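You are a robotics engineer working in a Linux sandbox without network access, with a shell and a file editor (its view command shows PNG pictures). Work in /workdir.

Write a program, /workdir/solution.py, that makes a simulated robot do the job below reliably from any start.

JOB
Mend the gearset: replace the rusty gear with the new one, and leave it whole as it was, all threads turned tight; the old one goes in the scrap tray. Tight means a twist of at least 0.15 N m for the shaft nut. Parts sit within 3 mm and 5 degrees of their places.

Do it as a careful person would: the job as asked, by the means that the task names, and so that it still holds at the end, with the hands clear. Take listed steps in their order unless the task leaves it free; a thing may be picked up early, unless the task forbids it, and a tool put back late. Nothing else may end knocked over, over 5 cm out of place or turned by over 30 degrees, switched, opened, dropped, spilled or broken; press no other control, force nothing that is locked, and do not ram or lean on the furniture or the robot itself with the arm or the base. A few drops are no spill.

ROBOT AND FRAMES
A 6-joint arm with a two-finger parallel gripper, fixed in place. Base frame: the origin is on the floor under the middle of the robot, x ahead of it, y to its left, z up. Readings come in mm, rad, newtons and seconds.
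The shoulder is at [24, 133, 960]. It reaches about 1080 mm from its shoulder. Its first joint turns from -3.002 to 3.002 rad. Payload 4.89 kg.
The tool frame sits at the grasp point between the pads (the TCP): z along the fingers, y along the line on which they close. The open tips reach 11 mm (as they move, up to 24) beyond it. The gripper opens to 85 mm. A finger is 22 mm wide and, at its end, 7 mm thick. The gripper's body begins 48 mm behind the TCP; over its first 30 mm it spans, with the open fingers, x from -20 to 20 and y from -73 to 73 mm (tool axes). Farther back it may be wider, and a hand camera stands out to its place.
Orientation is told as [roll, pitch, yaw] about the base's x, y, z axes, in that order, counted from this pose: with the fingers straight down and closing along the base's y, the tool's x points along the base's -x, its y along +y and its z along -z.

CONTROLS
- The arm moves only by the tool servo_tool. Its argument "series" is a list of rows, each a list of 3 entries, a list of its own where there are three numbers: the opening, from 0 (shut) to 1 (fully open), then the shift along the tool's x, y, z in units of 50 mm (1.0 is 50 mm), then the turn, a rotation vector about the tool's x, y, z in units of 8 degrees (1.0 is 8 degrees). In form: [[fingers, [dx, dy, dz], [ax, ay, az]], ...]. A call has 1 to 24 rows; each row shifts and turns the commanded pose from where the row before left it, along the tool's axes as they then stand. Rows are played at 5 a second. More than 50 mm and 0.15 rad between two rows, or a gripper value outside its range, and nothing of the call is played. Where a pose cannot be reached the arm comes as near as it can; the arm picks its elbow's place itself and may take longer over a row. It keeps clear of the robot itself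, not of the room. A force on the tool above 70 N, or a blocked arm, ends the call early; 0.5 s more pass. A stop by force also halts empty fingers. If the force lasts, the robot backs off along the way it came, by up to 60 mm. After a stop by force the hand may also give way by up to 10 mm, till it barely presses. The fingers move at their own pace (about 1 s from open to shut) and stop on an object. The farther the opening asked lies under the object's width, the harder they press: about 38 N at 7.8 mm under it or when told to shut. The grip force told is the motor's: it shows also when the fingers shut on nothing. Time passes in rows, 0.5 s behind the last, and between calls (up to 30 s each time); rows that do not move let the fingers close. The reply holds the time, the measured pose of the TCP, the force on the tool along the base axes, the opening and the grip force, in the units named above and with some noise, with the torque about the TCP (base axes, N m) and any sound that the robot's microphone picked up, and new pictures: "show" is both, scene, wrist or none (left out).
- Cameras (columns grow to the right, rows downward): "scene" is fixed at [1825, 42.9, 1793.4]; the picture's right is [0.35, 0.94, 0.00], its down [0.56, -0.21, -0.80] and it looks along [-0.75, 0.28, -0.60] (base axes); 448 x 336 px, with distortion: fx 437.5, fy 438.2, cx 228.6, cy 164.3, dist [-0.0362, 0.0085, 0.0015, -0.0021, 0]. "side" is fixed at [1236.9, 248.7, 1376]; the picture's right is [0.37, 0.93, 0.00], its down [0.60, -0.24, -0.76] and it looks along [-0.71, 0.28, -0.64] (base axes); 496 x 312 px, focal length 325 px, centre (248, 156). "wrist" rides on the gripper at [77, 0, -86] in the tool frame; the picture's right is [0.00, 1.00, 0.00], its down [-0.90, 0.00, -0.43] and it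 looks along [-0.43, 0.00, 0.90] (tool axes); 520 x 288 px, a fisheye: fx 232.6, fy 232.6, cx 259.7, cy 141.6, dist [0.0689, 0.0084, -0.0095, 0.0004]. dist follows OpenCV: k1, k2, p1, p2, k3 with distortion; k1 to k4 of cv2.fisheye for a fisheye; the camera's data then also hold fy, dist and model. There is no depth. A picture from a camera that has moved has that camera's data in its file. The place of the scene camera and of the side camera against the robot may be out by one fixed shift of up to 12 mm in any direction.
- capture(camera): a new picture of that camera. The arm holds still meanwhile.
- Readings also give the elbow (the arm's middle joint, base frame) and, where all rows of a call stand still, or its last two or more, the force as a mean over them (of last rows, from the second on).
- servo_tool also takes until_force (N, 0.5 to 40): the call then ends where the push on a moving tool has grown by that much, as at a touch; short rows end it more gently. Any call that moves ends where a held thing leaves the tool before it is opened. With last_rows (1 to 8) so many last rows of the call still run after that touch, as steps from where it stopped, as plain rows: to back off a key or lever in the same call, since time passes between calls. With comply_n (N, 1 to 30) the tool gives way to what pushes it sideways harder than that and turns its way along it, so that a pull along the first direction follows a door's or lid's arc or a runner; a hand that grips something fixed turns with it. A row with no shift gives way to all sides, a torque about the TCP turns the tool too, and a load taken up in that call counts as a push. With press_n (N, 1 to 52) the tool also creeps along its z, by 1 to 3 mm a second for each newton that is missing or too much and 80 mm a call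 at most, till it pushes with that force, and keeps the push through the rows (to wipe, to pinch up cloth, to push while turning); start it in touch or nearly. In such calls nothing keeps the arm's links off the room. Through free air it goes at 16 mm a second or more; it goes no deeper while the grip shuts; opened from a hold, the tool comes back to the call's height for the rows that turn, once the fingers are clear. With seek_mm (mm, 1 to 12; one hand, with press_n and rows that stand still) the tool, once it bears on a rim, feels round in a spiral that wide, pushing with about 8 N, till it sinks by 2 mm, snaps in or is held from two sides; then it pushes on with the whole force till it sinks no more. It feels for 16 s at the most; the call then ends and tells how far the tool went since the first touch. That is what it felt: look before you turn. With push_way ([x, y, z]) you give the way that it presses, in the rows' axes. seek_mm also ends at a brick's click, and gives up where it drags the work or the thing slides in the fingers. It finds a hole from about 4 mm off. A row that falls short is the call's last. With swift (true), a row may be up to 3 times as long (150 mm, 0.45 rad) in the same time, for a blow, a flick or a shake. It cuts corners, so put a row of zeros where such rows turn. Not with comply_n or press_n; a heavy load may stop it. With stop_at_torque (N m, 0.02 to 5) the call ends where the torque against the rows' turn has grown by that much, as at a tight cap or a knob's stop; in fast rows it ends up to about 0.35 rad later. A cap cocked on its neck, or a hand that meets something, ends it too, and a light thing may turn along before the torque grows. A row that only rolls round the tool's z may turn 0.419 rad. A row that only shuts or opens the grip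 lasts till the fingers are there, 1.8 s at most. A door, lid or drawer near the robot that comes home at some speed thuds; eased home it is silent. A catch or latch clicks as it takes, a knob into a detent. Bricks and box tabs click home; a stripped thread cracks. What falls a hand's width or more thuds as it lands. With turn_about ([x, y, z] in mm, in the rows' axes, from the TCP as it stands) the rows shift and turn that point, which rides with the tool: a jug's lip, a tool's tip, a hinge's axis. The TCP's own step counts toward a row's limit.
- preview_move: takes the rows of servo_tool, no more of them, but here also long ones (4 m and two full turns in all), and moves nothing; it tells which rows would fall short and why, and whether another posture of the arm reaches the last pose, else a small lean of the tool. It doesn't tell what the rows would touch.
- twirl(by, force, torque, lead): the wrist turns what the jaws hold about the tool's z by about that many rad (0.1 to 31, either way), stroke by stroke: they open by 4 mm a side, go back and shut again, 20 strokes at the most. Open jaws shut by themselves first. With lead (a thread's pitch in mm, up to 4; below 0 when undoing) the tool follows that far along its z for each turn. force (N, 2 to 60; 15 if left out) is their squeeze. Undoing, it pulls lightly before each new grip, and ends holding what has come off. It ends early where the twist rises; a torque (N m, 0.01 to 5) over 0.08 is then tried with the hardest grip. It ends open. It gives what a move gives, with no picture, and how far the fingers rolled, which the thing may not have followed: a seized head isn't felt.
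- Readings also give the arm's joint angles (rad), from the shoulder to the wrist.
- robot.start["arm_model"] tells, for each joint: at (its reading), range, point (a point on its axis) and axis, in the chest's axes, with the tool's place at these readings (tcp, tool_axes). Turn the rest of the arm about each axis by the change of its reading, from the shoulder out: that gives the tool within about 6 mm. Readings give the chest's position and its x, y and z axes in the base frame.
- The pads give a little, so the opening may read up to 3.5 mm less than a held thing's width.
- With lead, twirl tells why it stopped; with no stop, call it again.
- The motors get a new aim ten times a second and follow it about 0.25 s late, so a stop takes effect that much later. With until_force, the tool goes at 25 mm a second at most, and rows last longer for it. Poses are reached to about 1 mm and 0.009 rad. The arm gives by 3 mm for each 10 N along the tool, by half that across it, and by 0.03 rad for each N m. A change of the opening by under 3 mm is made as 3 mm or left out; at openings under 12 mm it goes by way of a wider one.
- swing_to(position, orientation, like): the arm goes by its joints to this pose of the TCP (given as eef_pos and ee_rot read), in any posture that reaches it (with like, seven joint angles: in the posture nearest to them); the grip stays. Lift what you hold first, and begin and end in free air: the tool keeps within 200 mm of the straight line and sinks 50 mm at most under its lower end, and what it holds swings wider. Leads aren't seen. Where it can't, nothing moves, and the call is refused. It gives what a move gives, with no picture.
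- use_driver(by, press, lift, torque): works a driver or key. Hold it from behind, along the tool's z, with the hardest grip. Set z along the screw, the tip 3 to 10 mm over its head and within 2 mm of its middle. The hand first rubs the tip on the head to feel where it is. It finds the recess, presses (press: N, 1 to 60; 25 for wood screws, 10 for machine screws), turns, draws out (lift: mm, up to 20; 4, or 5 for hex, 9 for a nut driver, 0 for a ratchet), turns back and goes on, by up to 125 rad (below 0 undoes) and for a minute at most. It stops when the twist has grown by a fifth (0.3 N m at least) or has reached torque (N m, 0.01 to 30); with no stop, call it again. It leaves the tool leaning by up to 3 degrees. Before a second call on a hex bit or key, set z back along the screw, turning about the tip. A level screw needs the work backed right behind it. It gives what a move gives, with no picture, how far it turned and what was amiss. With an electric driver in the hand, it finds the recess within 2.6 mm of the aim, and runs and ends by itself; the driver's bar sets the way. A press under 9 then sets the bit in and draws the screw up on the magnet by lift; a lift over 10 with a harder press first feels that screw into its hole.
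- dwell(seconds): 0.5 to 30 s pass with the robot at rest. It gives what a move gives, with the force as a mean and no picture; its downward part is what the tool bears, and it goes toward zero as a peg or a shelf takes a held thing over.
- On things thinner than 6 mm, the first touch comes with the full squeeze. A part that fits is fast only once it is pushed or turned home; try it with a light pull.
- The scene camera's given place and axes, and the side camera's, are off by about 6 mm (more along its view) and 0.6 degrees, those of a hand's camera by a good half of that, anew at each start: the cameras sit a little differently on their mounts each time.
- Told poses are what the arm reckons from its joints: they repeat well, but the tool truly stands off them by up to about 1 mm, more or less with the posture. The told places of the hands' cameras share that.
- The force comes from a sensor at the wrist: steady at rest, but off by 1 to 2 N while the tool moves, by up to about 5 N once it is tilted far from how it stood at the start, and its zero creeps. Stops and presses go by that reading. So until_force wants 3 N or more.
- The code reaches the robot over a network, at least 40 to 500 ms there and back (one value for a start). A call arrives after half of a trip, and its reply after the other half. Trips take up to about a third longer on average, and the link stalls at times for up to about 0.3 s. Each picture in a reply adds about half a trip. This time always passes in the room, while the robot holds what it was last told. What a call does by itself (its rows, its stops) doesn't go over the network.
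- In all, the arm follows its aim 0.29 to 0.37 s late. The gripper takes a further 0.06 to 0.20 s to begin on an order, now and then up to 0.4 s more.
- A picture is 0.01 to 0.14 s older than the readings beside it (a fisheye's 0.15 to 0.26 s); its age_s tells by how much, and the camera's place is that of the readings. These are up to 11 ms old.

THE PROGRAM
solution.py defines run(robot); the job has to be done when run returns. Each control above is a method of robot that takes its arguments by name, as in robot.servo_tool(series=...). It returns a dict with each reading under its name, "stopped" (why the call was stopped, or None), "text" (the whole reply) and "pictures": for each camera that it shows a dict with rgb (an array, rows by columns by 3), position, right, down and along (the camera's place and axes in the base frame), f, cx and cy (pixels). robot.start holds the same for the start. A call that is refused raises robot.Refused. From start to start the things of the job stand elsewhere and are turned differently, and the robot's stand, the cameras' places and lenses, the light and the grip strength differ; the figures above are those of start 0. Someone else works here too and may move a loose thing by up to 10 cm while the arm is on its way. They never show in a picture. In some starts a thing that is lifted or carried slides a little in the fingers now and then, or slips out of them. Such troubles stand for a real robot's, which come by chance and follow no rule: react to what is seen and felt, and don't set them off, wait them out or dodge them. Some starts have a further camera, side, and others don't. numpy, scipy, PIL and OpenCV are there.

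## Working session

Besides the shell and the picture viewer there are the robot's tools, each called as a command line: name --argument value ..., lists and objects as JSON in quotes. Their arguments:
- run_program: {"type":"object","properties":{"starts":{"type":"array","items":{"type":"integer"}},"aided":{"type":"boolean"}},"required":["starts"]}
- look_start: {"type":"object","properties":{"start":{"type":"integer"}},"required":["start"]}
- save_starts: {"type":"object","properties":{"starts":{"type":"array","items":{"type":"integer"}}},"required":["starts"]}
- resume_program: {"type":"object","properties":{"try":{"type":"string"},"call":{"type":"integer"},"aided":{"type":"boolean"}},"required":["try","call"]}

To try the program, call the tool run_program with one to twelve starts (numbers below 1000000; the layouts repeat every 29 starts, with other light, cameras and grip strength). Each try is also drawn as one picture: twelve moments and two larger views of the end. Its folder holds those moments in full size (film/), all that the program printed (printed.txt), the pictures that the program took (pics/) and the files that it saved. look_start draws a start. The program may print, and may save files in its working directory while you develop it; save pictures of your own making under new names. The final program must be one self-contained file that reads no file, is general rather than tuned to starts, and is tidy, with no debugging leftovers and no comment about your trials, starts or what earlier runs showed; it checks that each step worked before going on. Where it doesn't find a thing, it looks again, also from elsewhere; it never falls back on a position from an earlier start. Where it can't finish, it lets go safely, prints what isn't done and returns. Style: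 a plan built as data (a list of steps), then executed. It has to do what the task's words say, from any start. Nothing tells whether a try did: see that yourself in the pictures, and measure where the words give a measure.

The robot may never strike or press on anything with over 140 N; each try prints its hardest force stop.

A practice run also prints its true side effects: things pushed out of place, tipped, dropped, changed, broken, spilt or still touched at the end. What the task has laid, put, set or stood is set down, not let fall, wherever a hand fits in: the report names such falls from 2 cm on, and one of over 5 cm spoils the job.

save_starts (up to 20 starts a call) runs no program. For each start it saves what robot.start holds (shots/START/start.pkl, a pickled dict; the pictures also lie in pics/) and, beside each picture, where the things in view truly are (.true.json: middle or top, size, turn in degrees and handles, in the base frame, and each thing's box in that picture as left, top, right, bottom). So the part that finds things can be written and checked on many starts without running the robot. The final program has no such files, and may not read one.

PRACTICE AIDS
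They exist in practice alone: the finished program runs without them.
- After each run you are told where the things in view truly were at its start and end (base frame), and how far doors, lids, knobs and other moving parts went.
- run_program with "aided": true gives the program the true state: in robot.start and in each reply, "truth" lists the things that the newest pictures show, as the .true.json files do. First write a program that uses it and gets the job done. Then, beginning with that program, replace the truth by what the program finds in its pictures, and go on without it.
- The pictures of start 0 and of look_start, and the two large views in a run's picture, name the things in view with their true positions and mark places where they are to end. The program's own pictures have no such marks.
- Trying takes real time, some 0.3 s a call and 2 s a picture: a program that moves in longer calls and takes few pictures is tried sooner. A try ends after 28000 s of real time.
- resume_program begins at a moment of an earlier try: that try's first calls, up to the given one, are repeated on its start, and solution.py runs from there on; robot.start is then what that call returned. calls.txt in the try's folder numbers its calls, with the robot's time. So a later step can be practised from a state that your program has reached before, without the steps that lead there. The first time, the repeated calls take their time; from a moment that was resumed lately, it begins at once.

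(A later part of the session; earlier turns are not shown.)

```bash
cd /workdir/dev; cat p2_see.py
```

```text
# ---------------------------------------------------------------------------------------------
# Pictures
# ---------------------------------------------------------------------------------------------

class View:
    """A picture and its camera. mount corrects the camera's told place and axes."""

    def __init__(self, picture, frame, mount=np.zeros(6)):
        self.lens = picture
        self.rgb = np.asarray(picture["rgb"], np.float32)[..., :3]
        u, _, vt = np.linalg.svd(np.column_stack([picture[k] for k in ("right", "down", "along")]))
        self.told_axes = frame.axes.T @ u @ vt
        self.told_place = frame.local(picture["position"])
        self.usable = np.ones(self.rgb.shape[:2], np.uint8)
        self.remount(mount)

    def remount(self, mount):
        self.place = self.told_place + self.told_axes @ mount[:3]
        self.axes = self.told_axes @ Rotation.from_rotvec(mount[3:]).as_matrix()

    def project(self, points):
        x, y, z = np.moveaxis((np.asarray(points, float) - self.place) @ self.axes, -1, 0)
        lens = self.lens
        if lens.get("model") == "fisheye":
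            r = np.hypot(x, y) + 1e-9
            angle = np.arctan2(r, z)
            scale = angle * np.polyval([*lens["dist"][::-1], 1.0], angle ** 2) / r
            u, v, ahead = x * scale, y * scale, angle < 1.05
        else:
            u, v = x / np.maximum(z, 1.0), y / np.maximum(z, 1.0)
            r2 = u * u + v * v
            ahead = (z > 1.0) & (r2 < 1.5)
            if lens.get("dist") is not None:
                k1, k2, p1, p2, k3 = lens["dist"]
                scale = 1 + r2 * (k1 + r2 * (k2 + r2 * k3))
                u, v = (u * scale + 2 * p1 * u * v + p2 * (r2 + 2 * u * u),
                        v * scale + 2 * p2 * u * v + p1 * (r2 + 2 * v * v))
        pixels = np.stack([lens["cx"] + lens["f"] * u,
                           lens["cy"] + lens.get("fy", lens["f"]) * v], -1)
        return np.where(ahead[..., None], pixels, -1000.0)

    def sample(self, points):
        """Colours at a 2-D array of points, and which of them the picture shows."""
        pixels = self.project(points).astype(np.float32)
        rgb = cv2.remap(self.rgb, pixels, None, cv2.INTER_LINEAR, borderMode=cv2.BORDER_REPLICATE)
        return rgb, cv2.remap(self.usable, pixels, None, cv2.INTER_NEAREST) > 0

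    def hide_hand(self, pose, opening, held=None):
        """Mask the rows from the fingertips down, and the held part."""
        tips = [(11.0, side * opening / 2, tip_reach(opening)) for side in (-1, 1)]
        self.usable[int(self.project(pose.place + tips @ pose.axes.T)[:, 1].min()) - 8:] = 0
        if held is not None:
            angles = np.linspace(0, 2 * np.pi, 24)
            rim = [((held.radius + 5) * np.cos(a), (held.radius + 5) * np.sin(a), grip_height(held) - z)
                   for a in angles for z in (-3.0, held.height)]
            hull = cv2.convexHull(self.project(pose.place + rim @ pose.axes.T).astype(np.int32))
            cv2.fillConvexPoly(self.usable, hull, 0)


def grid(centre, half, cell):
    """A level grid of points: rows run along y, columns along x."""
    x, y = np.meshgrid(*[cell * np.arange(-round(h / cell), round(h / cell) + 1) for h in half])
    return np.asarray(centre, float) + np.stack([x, y, np.zeros_like(x)], -1)


def box(half, yaw, cell, size):
    points = grid((0, 0, 0), (size, size), cell) @ rot_z(yaw)
    inside = np.minimum(half[0] - abs(points[..., 0]), half[1] - abs(points[..., 1]))
    return np.clip(inside / cell + 0.5, 0, 1).astype(np.float32)


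def ramp(value, low, high):
    return np.clip((value - low) / (high - low), 0.0, 1.0)


def tones(rgb):
    """Brightness, redness and blueness on a log scale, so that a colour cast only shifts them."""
    r, g, b = np.moveaxis(np.log(rgb + 8.0), -1, 0)
    return np.stack([(r + g + b) / 3, r - g, b - (r + g) / 2], -1)


def bench_tones(values):
    """The tones of the bare bench: the commonest among the brighter of those given."""
    values = values.reshape(-1, 3)[::5]
    values = values[values[:, 0] >= np.median(values[:, 0]) - 0.3]
    middle = np.median(values, 0)
    for width in (0.15, 0.06):
        alike = np.abs(values[:, 1:] - middle[1:]).max(1) < width
        if alike.any():
            middle = np.median(values[alike], 0)
    return middle


def best_match(evidence, kernels):
    """The best score of any kernel anywhere: score, row and column, index of the kernel."""
    scores = np.array([cv2.filter2D(evidence.astype(np.float32), -1, kernel,
                                    borderType=cv2.BORDER_CONSTANT) for kernel in kernels])
    index, row, column = np.unravel_index(scores.argmax(), scores.shape)
    return float(scores.max()), (row, column), index


def find_plate(view, centre, half, cell, yaws):
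    """Search for the base plate's blue margin: score, place, yaw."""
    points = grid(centre, (half, half), cell)
    rgb, seen = view.sample(points)
    blueness = tones(rgb)[..., 2] - bench_tones(tones(view.rgb))[2]
    kernels = []
    for yaw in yaws:
        core, inner, plate, gap, around = (box(size, yaw, cell, 150) for size in (
            (66, 36), (76, 46), (98, 63), (104, 69), (122, 87)))
        margin, around = plate - inner, around - gap
        kernels.append(margin / margin.sum() - 1.5 * around / around.sum() - 0.3 * core / core.sum())
    score, where, index = best_match(ramp(blueness, 0.25, 0.6) * seen, kernels)
    return score, points[where], yaws[index]


def plate_outline(plate, view):
    """Points and outward normals on the plate's silhouette. plate: x, y, bench height, yaw."""
    axes = rot_z(plate[3])
    eye = (view.place - plate[:3]) @ axes
    points, normals = [], []
    for side in range(4):
        normal, along, _ = rot_z(side * QUARTER).T
        out, length = PLATE[side % 2], PLATE[1 - side % 2]
        edge = normal * out + [0.0, 0.0, 0.0 if eye @ normal > out else PLATE[2]]
        points.append(edge + np.linspace(7 - length, length - 7, 40)[:, None] * along)
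        normals.append(np.tile(normal, (40, 1)))
    return plate[:3] + np.concatenate(points) @ axes.T, np.concatenate(normals) @ axes.T


def plate_edges(plate, view, reach):
    """Pixels where blue gives way to bench near the outline, and which of them are sound."""
    points, normals = plate_outline(plate, view)
    steps = np.arange(-reach - 3, reach + 3.01, 0.25)
    rgb, seen = view.sample(points[:, None] + steps[:, None] * normals[:, None])
    if not seen.all(1).any():
        return view.project(points), np.zeros(len(points), bool)
    bench = np.median(rgb[seen.all(1), -1], 0) + 1.0
    blue = rgb[..., 2] / bench[2] - rgb[..., 0] / bench[0]
    steepest = 12 + ndimage.gaussian_filter1d(blue, 3, axis=1, order=1)[:, 12:-12].argmin(1)
    rows = np.arange(len(points))
    window = blue[rows[:, None], steepest[:, None] + np.arange(-12, 13)]
    inside, outside = window[:, :3].mean(1), window[:, -3:].mean(1)
    share = (window - outside[:, None]) / np.maximum(inside - outside, 1e-3)[:, None]
    offset = 0.25 * share.sum(1) - 3.125
    sound = (seen.all(1) & (inside > max(0.15, 0.6 * np.median(inside))) & (abs(offset) < 1)
             & (abs(outside) < 0.2 * inside) & (rgb[rows, steepest + 12].sum(1) > 0.6 * bench.sum()))
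    return view.project(points + (steps[steepest] + offset)[:, None] * normals), sound


def fit_plate(views, plate, height_doubt):
    """Fit the plate's pose and the wrist camera's true mount to the plate's edges in all views.
    Gives both, the edges' scatter in pixels and the share of the outline that was found."""
    prior = np.r_[plate, np.zeros(7)]
    doubt = np.array([50, 50, height_doubt, 1, 4, 4, 4, 0.01, 0.01, 0.01, 0.2])
    values = prior

    def misfit(trial):
        errors = []
        for view, (pixels, sound) in zip(views, edges):
            view.remount(trial[4:10])
            points, normals = plate_outline(trial[:4], view)
            start = view.project(points)
            along = view.project(points + np.cross([0, 0, 1], normals)) - start
            gap = pixels - start
            across = (gap[:, 0] * along[:, 1] - gap[:, 1] * along[:, 0]) / (np.hypot(*along.T) + 1e-9)
            errors.append(across[sound] - trial[10])
        return np.concatenate(errors + [0.5 * (trial - prior) / doubt])

    for reach in (12, 6, 3, 2):
        for view in views:
            view.remount(values[4:10])
        edges = [plate_edges(values[:4], view, reach) for view in views]
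        values = optimize.least_squares(misfit, values, loss="soft_l1", f_scale=0.3,
                                        x_scale=np.minimum(doubt, 1.0)).x
    scatter = 1.5 * np.median(abs(misfit(values)))
    return values[:4], values[4:10], scatter, np.mean([sound for _, sound in edges])


class TopView:
    """A picture redrawn as seen from above, true to scale at one height."""

    def __init__(self, view, centre, half, cell):
        self.cell = cell
        self.points = grid(centre, half, cell)
        rgb, self.seen = view.sample(self.points)
        whole = tones(view.rgb)[view.usable > 0]
        self.tones = (tones(rgb) - bench_tones(whole)).astype(np.float32)

    def smooth(self, image, width):
        return cv2.GaussianBlur(image.astype(np.float32), (0, 0), width / self.cell)

    def busy(self, width):
        """How far from bare bench each point looks, 0 to 1."""
        light, red, blue = np.moveaxis(self.smooth(self.tones, width), -1, 0)
        slope = np.sqrt(sum(ndimage.gaussian_gradient_magnitude(layer, 0.7 * width / self.cell) ** 2
                            for layer in (light, red, blue))) * width / self.cell
        return np.maximum.reduce([ramp(slope, 0.01, 0.03), ramp(abs(blue), 0.05, 0.11),
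                                  ramp(abs(red), 0.05, 0.11), ramp(-light, 0.5, 0.8)])

    def colour(self, name):
        """How well each point matches a part's colour, 0 to 1."""
        light, red, blue = np.moveaxis(self.tones, -1, 0)
        if name == "blue":
            match = ramp(blue, 0.3, 0.6)
        elif name == "red":
            match = ramp(red, 0.15, 0.45)
        elif name == "rust":
            match = ramp(red, 0.15, 0.3) * ramp(-light, 0.2, 0.45)
        elif name == "brass":
            match = ramp(-blue, 0.12, 0.35) * ramp(-red, -0.4, -0.25)
        elif name == "black":
            match = ramp(-light, 0.4, 0.7) * ramp(-abs(red), -0.25, -0.15) * ramp(-abs(blue - 0.2), -0.4, -0.3)
        else:
            match = self.busy(2.0) * ramp(light, -0.9, -0.6) * ramp(-abs(red), -0.16, -0.1) * ramp(-abs(blue - 0.1), -0.3, -0.2)
        return match * self.seen


def find_tray(view, centre, half):
    """Search for the scrap tray: score, place, yaw of its long side."""
    top = TopView(view, at_height(centre, TRAY[2] / 2), half, 3.0)
    evidence = (2 * ramp(top.tones[..., 1], 0.25, 0.5) - 1) * top.seen
    yaws = np.radians(np.arange(-90, 90, 4))
    kernels = []
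    for yaw in yaws:
        tray = box((TRAY[0] + 2, TRAY[1] + 2), yaw, 3.0, 110)
        around = box((TRAY[0] + 20, TRAY[1] + 20), yaw, 3.0, 110) - tray
        kernels.append((tray - around) / (tray + around).sum())
    score, where, index = best_match(evidence, kernels)
    return score, top.points[where], yaws[index]


# ---------------------------------------------------------------------------------------------
# The bench
# ---------------------------------------------------------------------------------------------

def hand_points(opening):
    """Points on the skin of the hand and its camera, in the tool's frame."""
    half, tip = opening / 2, tip_reach(opening)
    layers = [(0, 11, half + 7), (12, 11, half + 10), (28, 11, half + 17), (42, 14, min(74, half + 34)),
              (58, 20, 74), (85, 20, 74), (100, 40, 45), (170, 45, 45)]
    points = [(x * wide, side * y, tip - up) for up, wide, span in layers for x in (-1, 0, 1)
              for side in (-1, 1) for y in ((half, span) if up < 50 else (0, span / 2, span))]
    points += [(x, y, z) for x in (50, 78, 105) for y in (-26, 0, 26) for z in (-66, -115)]
    return np.array(points, float)


class Bench:
    """What stands on the bench, as a map of heights."""

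    CELL = 2.0
    HALF = (520.0, 320.0)
    LEVELS = np.array([0, 3, 10, 24, 32, 50, 70, 104, 135, 170, 215, 270])

    def __init__(self):
        self.points = grid((0, 0, 0), self.HALF, self.CELL)
        self.x, self.y = self.points[..., 0], self.points[..., 1]
        self.busy = np.ones(self.x.shape, bool)
        self.red = np.zeros(self.x.shape, bool)
        self.tall = np.zeros(self.x.shape)
        self.gearset = np.zeros(self.x.shape)
        for half_x, half_y, top in (PLATE, (72, 44, 16), (60, 33, 25), (54, 29, 69), (43, 18, STACK_TOP)):
            self.gearset[(abs(self.x) <= half_x) & (abs(self.y) <= half_y)] = top

    def update(self, view):
        top = TopView(view, (0, 0, 0), self.HALF, self.CELL)
        away = np.linalg.norm(self.points[..., :2] - view.place[:2], axis=-1) / view.place[2]
        shown = ndimage.binary_erosion(top.seen, iterations=2) & (away < 1.0)
        shown &= ~self.behind_gearset(view)
        self.busy[shown] = top.busy(2.0)[shown] > 0.5
        self.red[shown] = top.tones[shown, 1] > 0.3

    def behind_gearset(self, view):
        """The cells that the gearset covers in this view."""
        corners = [(x * half_x, y * half_y, top) for x in (-1, 1) for y in (-1, 1)
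                   for half_x, half_y, top in ((58, 33, 0), (58, 33, 69), (46, 21, STACK_TOP))]
        rays = corners - view.place
        shadow = view.place + rays * (view.place[2] / -rays[:, 2:])
        mask = np.zeros(self.x.shape, np.uint8)
        cv2.fillConvexPoly(mask, cv2.convexHull(self.cells(shadow).astype(np.int32)), 1)
        return mask > 0

    def cells(self, places):
        return (np.asarray(places)[..., :2] + self.HALF) / self.CELL

    def room(self, blocked):
        return cv2.distanceTransform((~blocked).astype(np.uint8), cv2.DIST_L2, 5) * self.CELL

    def things(self):
        """The cells that loose things, the bench's edges and the unseen take up."""
        busy = self.busy & (self.room(self.gearset > 0) > 7)
        busy = ndimage.binary_opening(busy, iterations=1, border_value=1)
        bare, count = ndimage.label(~ndimage.binary_closing(busy, iterations=2, border_value=1))
        sizes = np.bincount(bare.ravel(), minlength=2)
        return bare != 1 + sizes[1:].argmax()

    def note_tall_things(self):
        """Broad things behind the gearset may be tall: take them for steep slopes."""
        things = self.things()
        areas, _ = ndimage.label(self.room(things) > 14)
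        things |= self.room((areas > 0) & (areas != areas[self.gearset > 0].max())) < 18
        things &= self.room(self.red) > 12
        broad = self.room(self.room(~things) > 42) < 46
        self.tall = np.where(broad & (self.y > 0), 2.2 * self.room(~broad) + 10, 0.0)

    def clearance(self, opening, spare=None):
        """A function that tells how much room the hand has at a pose. spare: place and radius of
        a part that is not to count."""
        things = self.things()
        if spare is not None:
            things &= np.hypot(self.x - spare[0][0], self.y - spare[0][1]) > spare[1]
        heights = np.maximum.reduce([self.gearset, self.tall, things * TRAY[2]])
        rooms = np.array([self.room(heights > level) for level in self.LEVELS])
        hand = hand_points(opening)

        def room_at(pose):
            points = pose.place + hand @ pose.axes.T
            column, row = np.clip(self.cells(points).round().astype(int), 0,
                                  np.array(self.x.shape[::-1]) - 1).T
            level = np.maximum(np.searchsorted(self.LEVELS, points[:, 2] - 2) - 1, 0)
            return min(40.0, np.where(points[:, 2] > HIGH - 30, 40.0, rooms[level, row, column]).min())

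        return room_at

    def free_spots(self, shape):
        """Places to lay a part down with room for the fingers, the best first."""
        room = self.room(self.things() | (self.gearset > 0))
        if shape.kind == "bridge":
            room = ndimage.minimum_filter1d(room, int(2 * SHAFT_OFFSET / self.CELL), axis=1)
        short = np.maximum(shape.width / 2 + 42 - room, 0)
        cost = np.hypot(self.x, 2 * np.maximum(self.y + 120, 0)) + 40 * short
        cost[(room < shape.width / 2 + 14) | (self.y > 20)] = np.inf
        for _ in range(12):
            best = np.unravel_index(cost.argmin(), cost.shape)
            if np.isinf(cost[best]):
                return
            yield self.points[best]
            cost[np.hypot(self.x - self.x[best], self.y - self.y[best]) < 30] = np.inf
```

```bash
cd /workdir/dev; cat p3_job.py; cat p8_truth.py p9_aid.py
```

```text
# ---------------------------------------------------------------------------------------------
# The steps
# ---------------------------------------------------------------------------------------------

class Job:
    TRIES = 7
    OVERVIEWS = [(0, -170), (0, -30), (-250, -170), (-250, -10), (250, -170), (250, -30)]
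    CLOSE_VIEWS = [((0, -45), QUARTER), ((80, -45), QUARTER), ((-80, -45), QUARTER),
                   ((-80, 0), 0.0), ((-80, -60), 0.0), ((0, 45), -QUARTER)]

    def __init__(self, robot):
        self.robot = robot
        self.arm = Arm(robot)
        self.parts = {name: Part(name, *rest) for name, *rest in PARTS}
        self.parts["new gear"].on_shaft = False
        self.mount = np.zeros(6)
        self.bench = Bench()
        self.rusty_side = None
        self.tray = None

    def do(self, action, name):
        """Do one step of the plan, trying again where it goes wrong."""
        part = self.parts.get(name)
        for _ in range(self.TRIES):
            try:
                return getattr(self, action)(*([part] if part else []))
            except Trouble as trouble:
                print(f"{action} {name or ''}: {trouble}")
                self.recover(part, trouble)
        raise Unfinished("it went wrong too often")

    def recover(self, part, trouble):
        try:
            if self.arm.held is not None:
                self.lay_aside(self.arm.held)
            else:
                self.clear_off()
        except Trouble as more:
            print(f"  and then: {more}")
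            self.clear_off()

    def clear_off(self):
        if self.rusty_side is not None:
            self.arm.rise(TRAVEL, slowly=10)

    # Looking -----------------------------------------------------------------------------------

    def look(self):
        arm = self.arm
        view = View(arm.picture(), arm.frame, self.mount)
        view.hide_hand(arm.measured(), arm.opening, arm.held and arm.held.shape)
        return view

    def go(self, goal, exact=False):
        """Travel to a pose by the first way that keeps clear of what stands on the bench."""
        arm = self.arm
        arm.rise(min(TRAVEL, goal.place[2]))
        start = arm.aim
        room_at = self.bench.clearance(max(arm.jaws, arm.opening))
        front = [Pose((p.place[0], min(p.place[1], -20.0), p.place[2]), p.yaw, p.lean) for p in (start, goal)]
        top = max(HIGH, start.place[2], goal.place[2])
        enough = min(15.0, room_at(start), room_at(goal)) - 3
        for via in ([], front, [start.at(top), goal.at(top)]):
            stops = [start, *via, goal]
            if all(room_at(pose) > enough for a, b in zip(stops, stops[1:]) for pose in arm.line(a, b, 15.0)):
                break
        arm.travel(goal, via, exact)

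    def look_at(self, place, ahead=15.0, height=TRAVEL):
        """A picture from nearly straight above a place."""
        room_at = self.bench.clearance(max(self.arm.jaws, self.arm.opening))
        choices = []
        for rise in (0.0, 90.0, 180.0):
            for back in (0.0, 40.0, 80.0):
                for yaw in np.radians(np.arange(-180, 181, 30)):
                    eye = at_height(place, height + rise - CAMERA[2]) - (ahead + back) * rot_z(yaw)[:, 0]
                    pose = camera_pose(eye, yaw)
                    if self.arm.reaches(pose) and room_at(pose) > 12:
                        choices.append((rise + 2 * back + 10 * abs(yaw), pose))
        if not choices:
            raise Trouble("no pose to look from")
        self.go(min(choices, key=lambda choice: choice[0])[1])
        view = self.look()
        self.bench.update(view)
        return view

    def overview(self, x, y):
        """A picture from high up, from as near to this place as the arm gets."""
        pose = camera_pose((x, y, HIGH - CAMERA[2]), QUARTER)
        for _ in range(30):
            if self.arm.reaches(pose):
                break
            inward = -10 if np.hypot(*self.arm.frame.base(pose.place)[:2]) > 550 else 10
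            pose = Pose(pose.place + inward * self.arm.outward(pose.place), pose.yaw)
        self.go(pose)
        view = self.look()
        self.bench.update(view)
        return view

    # The survey --------------------------------------------------------------------------------

    def plate_sightings(self):
        """Pictures in which to search for the gearset: the first ones, then from other places."""
        arm, start = self.arm, self.robot.start["pictures"]
        yield list(start.values())
        for turn in np.radians([0, 45, 90, 45, 0, -45, -90]):
            arm.travel(Pose(arm.shoulder + rot_z(turn) @ [480.0, 0.0, 140.0], turn))
            yield [arm.picture(camera) for camera in start]

    def survey(self):
        arm = self.arm
        arm.use_frame(Frame())
        self.rusty_side = None
        arm.rise(USUAL_BENCH + HIGH + 10)
        arm.set_jaws(FULL)
        for pictures in self.plate_sightings():
            score, place, yaw = max((find_plate(View(picture, arm.frame), at_height(arm.shoulder, USUAL_BENCH),
                                                1000.0, 5.0, np.radians(np.arange(0, 180, 5)))
                                     for picture in pictures), key=lambda found: found[0])
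            if score > 0.45 and self.centre_on_plate(place, yaw):
                break
            arm.use_frame(Frame())
        else:
            raise Unfinished("the gearset was not found")
        self.calibrate()
        for x, y in self.OVERVIEWS:
            view = self.overview(x, y)
            self.note_loose_things(view)
        self.bench.note_tall_things()

    def centre_on_plate(self, place, yaw):
        """Look at the supposed plate from above, and take its frame if it is the plate."""
        arm = self.arm
        bearing = np.arctan2(*(place - arm.shoulder)[1::-1])
        arm.use_frame(Frame(place, bearing - QUARTER + wrap(yaw - bearing + QUARTER, np.pi)))
        arm.travel(camera_pose((0.0, -90.0, HIGH - CAMERA[2]), QUARTER))
        view = self.look()
        score, place, yaw = max((find_plate(view, (0.0, 0.0, z), 200.0, 2.5, np.radians(np.arange(-12, 13, 2)))
                                 for z in (-45, -30, -15, 0, 15, 30, 45)), key=lambda found: found[0])
        if score > 0.55:
            arm.use_frame(Frame(arm.frame.base(place), arm.frame.yaw + yaw))
        return score > 0.55

    def calibrate(self):
        """Measure the gearset's frame and the camera's mount, and see which gear is rusty."""
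        arm = self.arm
        pictures = [(arm.picture(), arm.measured())]
        lift = 0.0
        for place, yaw in self.CLOSE_VIEWS:
            pose = camera_pose(at_height(place, TRAVEL + 20 - CAMERA[2]), yaw)
            if arm.reaches(pose):
                arm.travel(pose)
                pictures.append((arm.picture(), arm.measured()))
        views = []
        for picture, pose in pictures:
            views.append(View(picture, arm.frame))
            views[-1].hide_hand(pose, FULL)
        plate, _, scatter, share = fit_plate(views, np.zeros(4), 30.0)
        if scatter > 0.6 or share < 0.4:
            raise Trouble("the base plate's edges do not fit")
        redness = [np.mean([self.redness(view, plate, side) for view in views]) for side in (-1, 1)]
        side = 1 if redness[1] > redness[0] else -1
        if abs(redness[1] - redness[0]) < 0.05:
            raise Trouble("neither gear looks rusty")

        nut = plate[:3] + rot_z(plate[3]) @ [side * SHAFT_OFFSET, 0.0, STACK_TOP]
        arm.jaws = 0.0
        arm.travel(Pose(nut + [0.0, 0.0, tip_reach(0) + 18], plate[3]))
        if not arm.lower(nut[2] + tip_reach(0) - 18, force=4.0, step=1.5):
            raise Trouble("the nut was not felt where it was seen")
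        arm.play([arm.aim] * 3)
        plate[2] = arm.height - tip_reach(0) - STACK_TOP
        arm.rise(plate[2] + TRAVEL, slowly=6)
        arm.travel(arm.aim)
        plate, self.mount, scatter, share = fit_plate(views, plate, 0.01)
        arm.use_frame(Frame(arm.frame.base(plate[:3]), arm.frame.yaw + plate[3]))
        arm.set_jaws(FULL)
        self.rusty_side = side
        self.note("calib", frame=(arm.frame.origin, arm.frame.yaw), mount=self.mount, scatter=scatter, share=share, redness=redness)

    @staticmethod
    def redness(view, plate, side):
        """How red the rim of the lowest gear on one shaft is."""
        angles = np.linspace(0, 2 * np.pi, 48)
        rim = np.array([[(side * SHAFT_OFFSET + 25 * np.cos(a), 25 * np.sin(a), z) for a in angles] for z in (36, 41)])
        rgb, _ = view.sample(plate[:3] + rim @ rot_z(plate[3]).T)
        return float(np.mean(ramp(tones(rgb)[..., 1] - bench_tones(tones(view.rgb))[1], 0.1, 0.3)))

    # Handling ----------------------------------------------------------------------------------

    def seat_pose(self, part):
        """The tool's pose with the part held on its seat."""
        x = part.shaft * self.rusty_side * SHAFT_OFFSET
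        return Pose((x, 0.0, part.seat + grip_height(part.shape)))

    def close_on(self, part, pose):
        """Come down around a part and grip it."""
        arm = self.arm
        arm.jaws = part.shape.width + 14
        self.go(pose.at(TRAVEL), exact=True)
        self.check("above", part)
        arm.lower(pose.place[2] + part.shape.height + 8, step=20.0)
        self.check("near", part)
        if arm.lower(pose.place[2]):
            raise Trouble(f"something is in the fingers' way at the {part.name}")
        arm.play([arm.aim] * 2)
        if not arm.grip(part):
            arm.release(part.shape.width + 14)
            return False
        self.check("gripped", part)
        return True

    def unscrew(self, nut):
        arm = self.arm
        pose = self.seat_pose(nut)
        arm.jaws = nut.shape.width + 16
        self.go(pose.at(TRAVEL), exact=True)
        if arm.lower(pose.place[2]):
            raise Trouble(f"something is in the fingers' way at the {nut.name}")
        for _ in range(8):
            end = arm.twirl(by=-31, lead=-PITCH)
            if "come off" in end:
                arm.held, arm.jaws = nut, nut.shape.width - 9
                return True
            if "nothing" in end:
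                arm.release(nut.shape.width + 16)
                return False
        arm.release(nut.shape.width + 16)
        raise Trouble(f"the {nut.name} does not come off")

    def grasp_pose(self, shape, place, yaws):
        """The pose with the most room in which to hold a part at a place, and that room."""
        room_at = self.bench.clearance(shape.width + 14, (place, shape.radius + 7))
        choices = []
        for cost, yaw in yaws:
            pose = Pose(place + [0.0, 0.0, grip_height(shape)], yaw)
            if self.arm.reaches(pose) and self.arm.reaches(pose.at(TRAVEL)):
                room = min(room_at(pose.at(z)) for z in (pose.place[2], pose.place[2] + 40, TRAVEL))
                choices.append((min(room, 12.0) - cost, room, pose))
        if not choices:
            return None, 0.0
        _, room, pose = max(choices, key=lambda choice: choice[0])
        return pose, room

    def pick_up(self, part):
        """Get the part into the hand from wherever it is, and lift it clear."""
        arm, shape = self.arm, part.shape
        if part.on_shaft:
            found = self.unscrew(part) if shape is NUT else self.close_on(part, self.seat_pose(part))
            if not found:
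                part.on_shaft = False
                raise Trouble(f"the {part.name} is not on its shaft")
        else:
            self.locate(part)
            if part.on_shaft:
                return self.pick_up(part)
            step = 2 * np.pi / (shape.fold or 24)
            first = wrap(part.turn, step) if shape.fold else 0.0
            yaws = [(abs(yaw), yaw) for yaw in first + step * np.arange(-14, 15)]
            pose, _ = self.grasp_pose(shape, part.place, yaws)
            if pose is None:
                raise Unfinished(f"the {part.name} is out of reach")
            if not self.close_on(part, pose):
                raise Trouble(f"the {part.name} was not where it was seen")
        part.on_shaft = False
        part.place = at_height(arm.aim.place, 0.0)
        arm.rise(TRAVEL, slowly=12)
        self.check("lifted", part)

    def set_down(self, pose, gap):
        """Lower the held part till it rests, and let go. Tells whether it came to rest about
        where the pose says; if not, it is still held."""
        arm = self.arm
        part, z = arm.held, pose.place[2]
        self.go(pose.at(TRAVEL))
        self.check("over spot", part)
        touched = arm.lower(z + 14, step=20.0) or arm.lower(z - 9, force=4.0, step=2.0)
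        if touched and arm.height > z + 9:
            arm.rise(TRAVEL)
            return False
        self.check("down", part)
        part.place, part.turn = at_height(arm.aim.place, z - grip_height(part.shape)), arm.aim.yaw
        arm.release(part.shape.width + gap)
        arm.rise(TRAVEL, slowly=6)
        return True

    def lay_aside(self, part):
        """Set the held part down on a free spot of the bench."""
        self.arm.rise(TRAVEL, slowly=12)
        for _ in range(4):
            for spot in self.bench.free_spots(part.shape):
                yaws = [(2 * abs(yaw), yaw) for yaw in np.radians([0] if part.shape is BRIDGE else [0, 30, -30, 60, 90])]
                pose, room = self.grasp_pose(part.shape, spot, yaws)
                if room > 6:
                    break
            else:
                break
            if self.set_down(pose, 10):
                self.locate(part)
                return
            self.bench.busy |= np.hypot(self.bench.x - spot[0], self.bench.y - spot[1]) < part.shape.radius + 10
        raise Unfinished(f"there is no free spot for the {part.name}")

    def slide_on(self, part):
        """Lower the held part over its shaft. Tells how far above its seat it stopped."""
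        arm = self.arm
        pose = self.seat_pose(part)
        self.go(pose.at(TRAVEL), exact=True)
        self.check("over shaft", part)
        tip = SHAFT_TOP + grip_height(part.shape)
        if not arm.lower(tip + 5, force=8.0, step=10.0):
            if not arm.lower(max(tip - 22, pose.place[2] - 5), force=8.0, step=2.0):
                arm.lower(pose.place[2] - 5, force=8.0, step=3.0)
        arm.play([arm.aim] * 3)
        self.check("slid", part)
        return arm.height - pose.place[2]

    # The steps of the plan ---------------------------------------------------------------------

    def take_off(self, part):
        if part.on_shaft:
            self.overview(*self.OVERVIEWS[0])
        else:
            self.locate(part)
        if part.on_shaft:
            self.pick_up(part)
            self.lay_aside(part)

    def scrap(self, part):
        arm = self.arm
        self.find_the_tray()
        self.pick_up(part)
        self.find_the_tray()
        place, yaw = self.tray
        room_at = self.bench.clearance(part.shape.width + 6, (place, 110))
        out = arm.outward(place)
        for lean in np.radians([0, 5, 10, 15, 20, 25, 30]):
            poses = [Pose(at_height(place, 0), yaw + QUARTER * turn, lean * np.cross(out, [0, 0, 1])[:2]) for turn in (1, -1)]
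            poses = [Pose(p.place - grip_height(part.shape) * p.axes[:, 2] + [0, 0, TRAY_FLOOR + part.shape.radius * np.sin(lean)], p.yaw, p.lean) for p in poses]
            poses = [p for p in poses if arm.reaches(p) and arm.reaches(p.at(TRAVEL))]
            if poses:
                break
        else:
            raise Unfinished("the scrap tray is out of reach")
        if not self.set_down(max(poses, key=lambda p: min(room_at(p), 15) - abs(p.yaw - 1)), 6):
            raise Trouble("the gear met something over the tray")
        self.locate(part)

    def put_on(self, part):
        arm = self.arm
        self.pick_up(part)
        short = self.slide_on(part)
        self.note("short", name=part.name, short=short)
        if short > (5.0 if part.shape is BEARING else 2.0):
            raise Trouble(f"the {part.name} stopped {short:.1f} mm above its seat")
        part.on_shaft = True
        arm.release(part.shape.width + 10)
        if part.shape is BEARING:
            top = part.seat + part.shape.height + tip_reach(20)
            arm.rise(top + 10)
            arm.set_jaws(21.0)
            arm.lower(top - 3, force=4.0, step=1.5)
            arm.play([arm.aim] * 3)
            self.note("pressed0", name=part.name, short=arm.height - top, force=arm.force)
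            arm.press(48.0)
            self.note("pressed1", name=part.name, short=arm.height - top, force=arm.force)
            arm.rise(top + 5, slowly=10)
            arm.lower(top - 3, force=4.0, step=1.5)
            arm.play([arm.aim] * 3)
            self.note("pressed2", name=part.name, short=arm.height - top, force=arm.force)
        arm.rise(TRAVEL, slowly=6)
        self.check("put on", part)

    def screw_on(self, nut):
        arm = self.arm
        self.pick_up(nut)
        short = self.slide_on(nut)
        self.note("short", name=nut.name, short=short)
        nut.on_shaft = True
        self.turn_tight(nut)

    def turn_tight(self, nut):
        arm = self.arm
        for _ in range(6):
            end = arm.twirl(by=31, lead=PITCH, torque=NUT_TORQUE)
            self.note("twirl", end=end, short=arm.height - self.seat_pose(nut).place[2])
            if "nothing" in end:
                nut.on_shaft = False
                raise Trouble(f"the {nut.name} is not on its shaft")
            if "torque asked" in end:
                break
        else:
            raise Trouble(f"the {nut.name} does not get tight")
        nut.turn = arm.aim.yaw
        arm.release(nut.shape.width + 12)
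        arm.rise(TRAVEL, slowly=6)
        self.check("tight", nut)

    def tighten(self, nut):
        arm = self.arm
        pose = self.seat_pose(nut)
        arm.jaws = nut.shape.width + 14
        self.go(Pose(at_height(pose.place, TRAVEL), wrap(nut.turn, np.pi / 3)), exact=True)
        if arm.lower(pose.place[2] + 0.5):
            raise Trouble(f"something is in the fingers' way at the {nut.name}")
        self.turn_tight(nut)

    def withdraw(self):
        self.arm.jaws = FULL
        self.overview(*self.OVERVIEWS[0])

    def note(self, *a, **k):
        pass

    def check(self, *a):
        pass


def run(robot):
    job = Job(robot)
    for number, (action, name) in enumerate(PLAN):
        try:
            job.note("step", action=action, name=name)
            job.do(action, name)
        except (Unfinished, Trouble, robot.Refused) as reason:
            print(f"Stopped at '{action} {name or ''}': {reason}")
            return
    print("The gearset is mended.")
TRUE = {'first nut': 'shaft nut', 'second nut': 'shaft nut', 'first bearing': 'ball bearing', 'second bearing': 'ball bearing', 'synchro ring': 'brass synchro ring'}
_Job2 = Job
class Job(_Job2):
    def check(self, tag, part):
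        self.arm.play([self.arm.aim] * 2)
        self.look(); self.note('check', what=tag, name=part.name)
    def true(self, name):
        return [(self.arm.frame.local(t['centre']), np.radians(t['yaw']) - self.arm.frame.yaw, t) for t in self.robot.truth if t['name'] == TRUE.get(name, name)]
    def note_loose_things(self, view):
        for p, y, t in self.true('new gear'): self.parts['new gear'].place = at_height(p, 0)
        for p, y, t in self.true('scrap tray'): self.tray = (p, y)
    def find_the_tray(self):
        self.look_at(self.tray[0], ahead=35, height=TRAVEL + 80); self.note('traylook')
        for p, y, t in self.true('scrap tray'): self.tray = (p, wrap(y, np.pi))
    def mine(self, part):
        c = self.true(part.name)
        for o in self.parts.values():
            if o is not part and o.shape is part.shape:
                q = self.seat_pose(o).place if o.on_shaft else o.place
                c = [x for x in c if apart(x[0], q) > 8]
        return min(c, key=lambda x: apart(x[0], part.place)) if c else None
    def locate(self, part):
        self.arm.jaws = FULL
        for i in range(6):
            self.look_at(part.place, ahead=35 if part.shape is BRIDGE else 15); self.note('locate', name=part.name)
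            c = self.mine(part)
            if c is None:
                for xy in self.OVERVIEWS:
                    self.overview(*xy); self.note('search', name=part.name); c = self.mine(part)
                    if c: break
                else: raise Unfinished('lost ' + part.name)
            p, y, t = c
            moved = apart(p, part.place)
            part.place = at_height(p, t['foot_top_z'][0] - self.arm.frame.origin[2]); part.turn = y
            if apart(p, self.seat_pose(part).place) < 4 and p[2] > 25:
                part.on_shaft = True; print('  back on shaft', t); return
            if moved < 8: break
            print('  found', part.name, p.round(), 'moved', round(moved), 'tilt', t['tilt'])
        if t['tilt'] > 8: raise Unfinished('tilted %s' % t)

# ======================= development only =======================
import pickle, traceback
LOG = []
class Spy:
    def __init__(s, r):
        s._r = r; s.start = r.start; s.Refused = r.Refused; s.n = 0; s.truth = r.start.get('truth', []); s.keep('start', {}, r.start)
    def keep(s, name, k, r):
        r = dict(r)
        if r.get('pictures'):
            r['pictures'] = {c: {**p, 'rgb': cv2.imencode('.png', p['rgb'])[1]} for c, p in r['pictures'].items()}
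        LOG.append(('call', s.n, name, k, r))
    def __getattr__(s, name):
        def f(**k):
            r = getattr(s._r, name)(**k); s.n += 1; s.keep(name, k, r); s.truth = r.get('truth', []); return r
        return f
_Job = Job
class Job(_Job):
    def note(self, tag, **k):
        LOG.append(('note', self.robot.n, tag, k, self.arm.reply.get('t')))
    def look(self):
        v = _Job.look(self)
        self.note('look', pose=vars(self.arm.measured()), opening=self.arm.opening, held=self.arm.held and self.arm.held.name)
        return v
    def recover(self, part, trouble):
        self.note('trouble', text=str(trouble), name=part and part.name)
        _Job.recover(self, part, trouble)
#AID
_run = run
def run(robot):
    try:
        _run(Spy(robot))
    except Exception:
        traceback.print_exc(); print(traceback.format_exc()[-900:])
    finally:
        pickle.dump(LOG, open('log.pkl', 'wb'))
```

```bash
cd /workdir/dev; cat lg.py exp.py ../mont.py; ls ../runs ../runs/011_start43 | head -80
```

```text
import pickle,sys,glob,numpy as np,cv2
from core import *
TRUE = {'first nut': 'shaft nut', 'second nut': 'shaft nut', 'first bearing': 'ball bearing', 'second bearing': 'ball bearing', 'synchro ring': 'brass synchro ring'}
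np.set_printoptions(precision=1,suppress=True,linewidth=220)
class Log:
    def __init__(s,run):
        s.dir=glob.glob(f'/workdir/runs/*{run}')[-1] if '/' not in run else run
        s.L=pickle.load(open(s.dir+'/log.pkl','rb'))
        s.calls={e[1]:e for e in s.L if e[0]=='call'}
        c=[e for e in s.L if e[0]=='note' and e[2]=='calib']
        s.F=Frame(*c[-1][3]['frame']) if c else Frame(); s.mount=c[-1][3]['mount'] if c else np.zeros(6); s.calib=c[-1][3] if c else None
        s.looks={e[1]:e[3] for e in s.L if e[0]=='note' and e[2]=='look'}
    def notes(s,tag): return [e for e in s.L if e[0]=='note' and e[2]==tag]
    def pic(s,n,cam='wrist'):
        p=dict(s.calls[n][4]['pictures'][cam]); p['rgb']=cv2.imdecode(p['rgb'],1); return p
    def pose(s,n):
        p=s.looks[n]['pose']; return Pose(p['place'],p['yaw'],p['lean'])
    def view(s,n):
        v=View(s.pic(n),s.F,s.mount); l=s.looks[n]
        v.hide_hand(s.pose(n),l['opening'],l['held'] and {p[0]:p[1] for p in PARTS}[l['held']]); return v
    def true(s,n,name):
        return [(s.F.local(t['centre']),wrap(np.radians(t['yaw'])-s.F.yaw),t['tilt']) for t in s.calls[n][4].get('truth',[]) if t['name']==TRUE.get(name,name)]
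    def show(s,a,b,name=None):
        for e in s.L:
            if not a<=e[1]<=b: continue
            if e[0]=='note':
                if e[2]!='look': print('   #',e[2],{k:(round(v,2) if isinstance(v,float) else v) for k,v in e[3].items()})
                continue
            _,n,f,k,r=e
            if f=='capture': print(n,'capture',[(p,round(np.degrees(y)),t) for p,y,t in s.true(n,name)] if name else ''); continue
            o={x:y for x,y in k.items() if x not in('series','show')}
            heard=[l for l in r['text'].split('\n') if l.startswith('heard')]
            print(n,f[:5],len(k.get('series',[])),o or '','t%.0f'%r['t'],s.F.local(r['eef_pos']),np.round(np.degrees(np.array(r['ee_rot'])-[0,0,s.F.yaw]),1),'F',np.array(r.get('mean force',r['force']))@s.F.axes,'op',r['opening'],r['grip_force'],(r['stopped'] or '')[:70],*heard,
               *([(p,round(np.degrees(y)),t) for p,y,t in s.true(n,name)] if name else []))
    def montage(s,ns,out='../v/a.png',cols=4,scale=.9,crop=None):
        ims=[]
        for n in ns:
            im=s.pic(n)['rgb'][...,::-1]
            if crop: im=im[crop[1]:crop[3],crop[0]:crop[2]]
            im=cv2.resize(np.ascontiguousarray(im),None,fx=scale,fy=scale,interpolation=cv2.INTER_CUBIC); cv2.putText(im,str(n),(3,14),0,.5,(0,255,255)); ims.append(im)
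        tile(ims,out,cols)
def tile(ims,out,cols):
    h=max(i.shape[0] for i in ims);w=max(i.shape[1] for i in ims)
    M=np.zeros((h*((len(ims)+cols-1)//cols),w*cols,3),np.uint8)
    for i,im in enumerate(ims): M[i//cols*h:i//cols*h+im.shape[0],i%cols*w:i%cols*w+im.shape[1]]=im
    cv2.imwrite(out,M)
if __name__=='__main__':
    g=Log(sys.argv[1])
    if len(sys.argv)==2:
        for e in g.L:
            if e[0]=='note' and e[2] not in('look','check','locate','search'): print(e[1],'t%.0f'%e[4],e[2],{k:(round(float(v),2) if isinstance(v,float) else v) for k,v in e[3].items()})
    else: g.show(int(sys.argv[2]),int(sys.argv[3]),sys.argv[4] if len(sys.argv)>4 else None)
import sys
from lg import *
def make(run,body):
    g=Log(run)
    s=''.join(open(f).read() for f in ('p1_base.py','p2_see.py','p3_job.py'))+open('p9_aid.py').read().replace('#AID',open('p8_truth.py').read() if '#TRUTH' in body else '')
    s+=f'''
def _run(robot):
    robot.start.setdefault('arm_model',{{'point':[[60,0,0]]}})
    job=Job(robot); arm=job.arm; arm.shoulder=np.array([60,0,960.]); arm.use_frame(Frame({g.F.origin.tolist()},{float(g.F.yaw)})); job.mount=np.array({g.mount.tolist()}); job.rusty_side=-1
    job.note("calib", frame=(arm.frame.origin, arm.frame.yaw), mount=job.mount)
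    job.bench.busy[:]=False; P=job.parts
    np.set_printoptions(precision=1,suppress=True)
    def st(tag,name=None):
        print(tag,arm.measured().place,'F',arm.force,'op',arm.opening,arm.reply['grip_force'],(arm.reply['stopped'] or '')[:40],*[(arm.frame.local(t['centre']),t['yaw'],t['tilt']) for t in robot.truth if t['name']==name])
'''+''.join('    '+l+'\n' for l in body.split('\n'))
    open('../solution.py','w').write(s); compile(s,'s','exec')
if __name__=='__main__': make(sys.argv[1],sys.stdin.read())
import sys,glob
from PIL import Image, ImageDraw
def mont(files,out,cols=2,scale=2,crop=None):
    ims=[Image.open(f).convert('RGB') for f in files]
    if crop: ims=[i.crop(crop) for i in ims]
    ims=[i.resize((int(i.width*scale),int(i.height*scale)),Image.LANCZOS) for i in ims]
    w=max(i.width for i in ims);h=max(i.height for i in ims)
    M=Image.new('RGB',(w*cols,h*((len(ims)+cols-1)//cols)))
    for i,im in enumerate(ims):
        ImageDraw.Draw(im).text((3,3),files[i].split('/')[-1],fill=(255,255,0))
        M.paste(im,((i%cols)*w,(i//cols)*h))
    M.save(out)
if __name__=='__main__':
    out=sys.argv[1];cols=int(sys.argv[2]);sc=float(sys.argv[3]);crop=None if sys.argv[4]=='-' else tuple(map(int,sys.argv[4].split(',')))
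    mont(sys.argv[5:],out,cols,sc,crop)
../runs:
003_start0
004_start0
005_start0
006_start0
007_start0
008_start0
009_start0
010_start30
010_start31
010_start32
010_start33
010_start34
010_start35
010_start36
010_start37
010_start38
010_start39
010_start40
010_start41
011_start42
011_start43
012_start43
013_start43
014_start43

../runs/011_start43:
calls.txt
film
film.png
log.pkl
pics
printed.txt
solution.py
```

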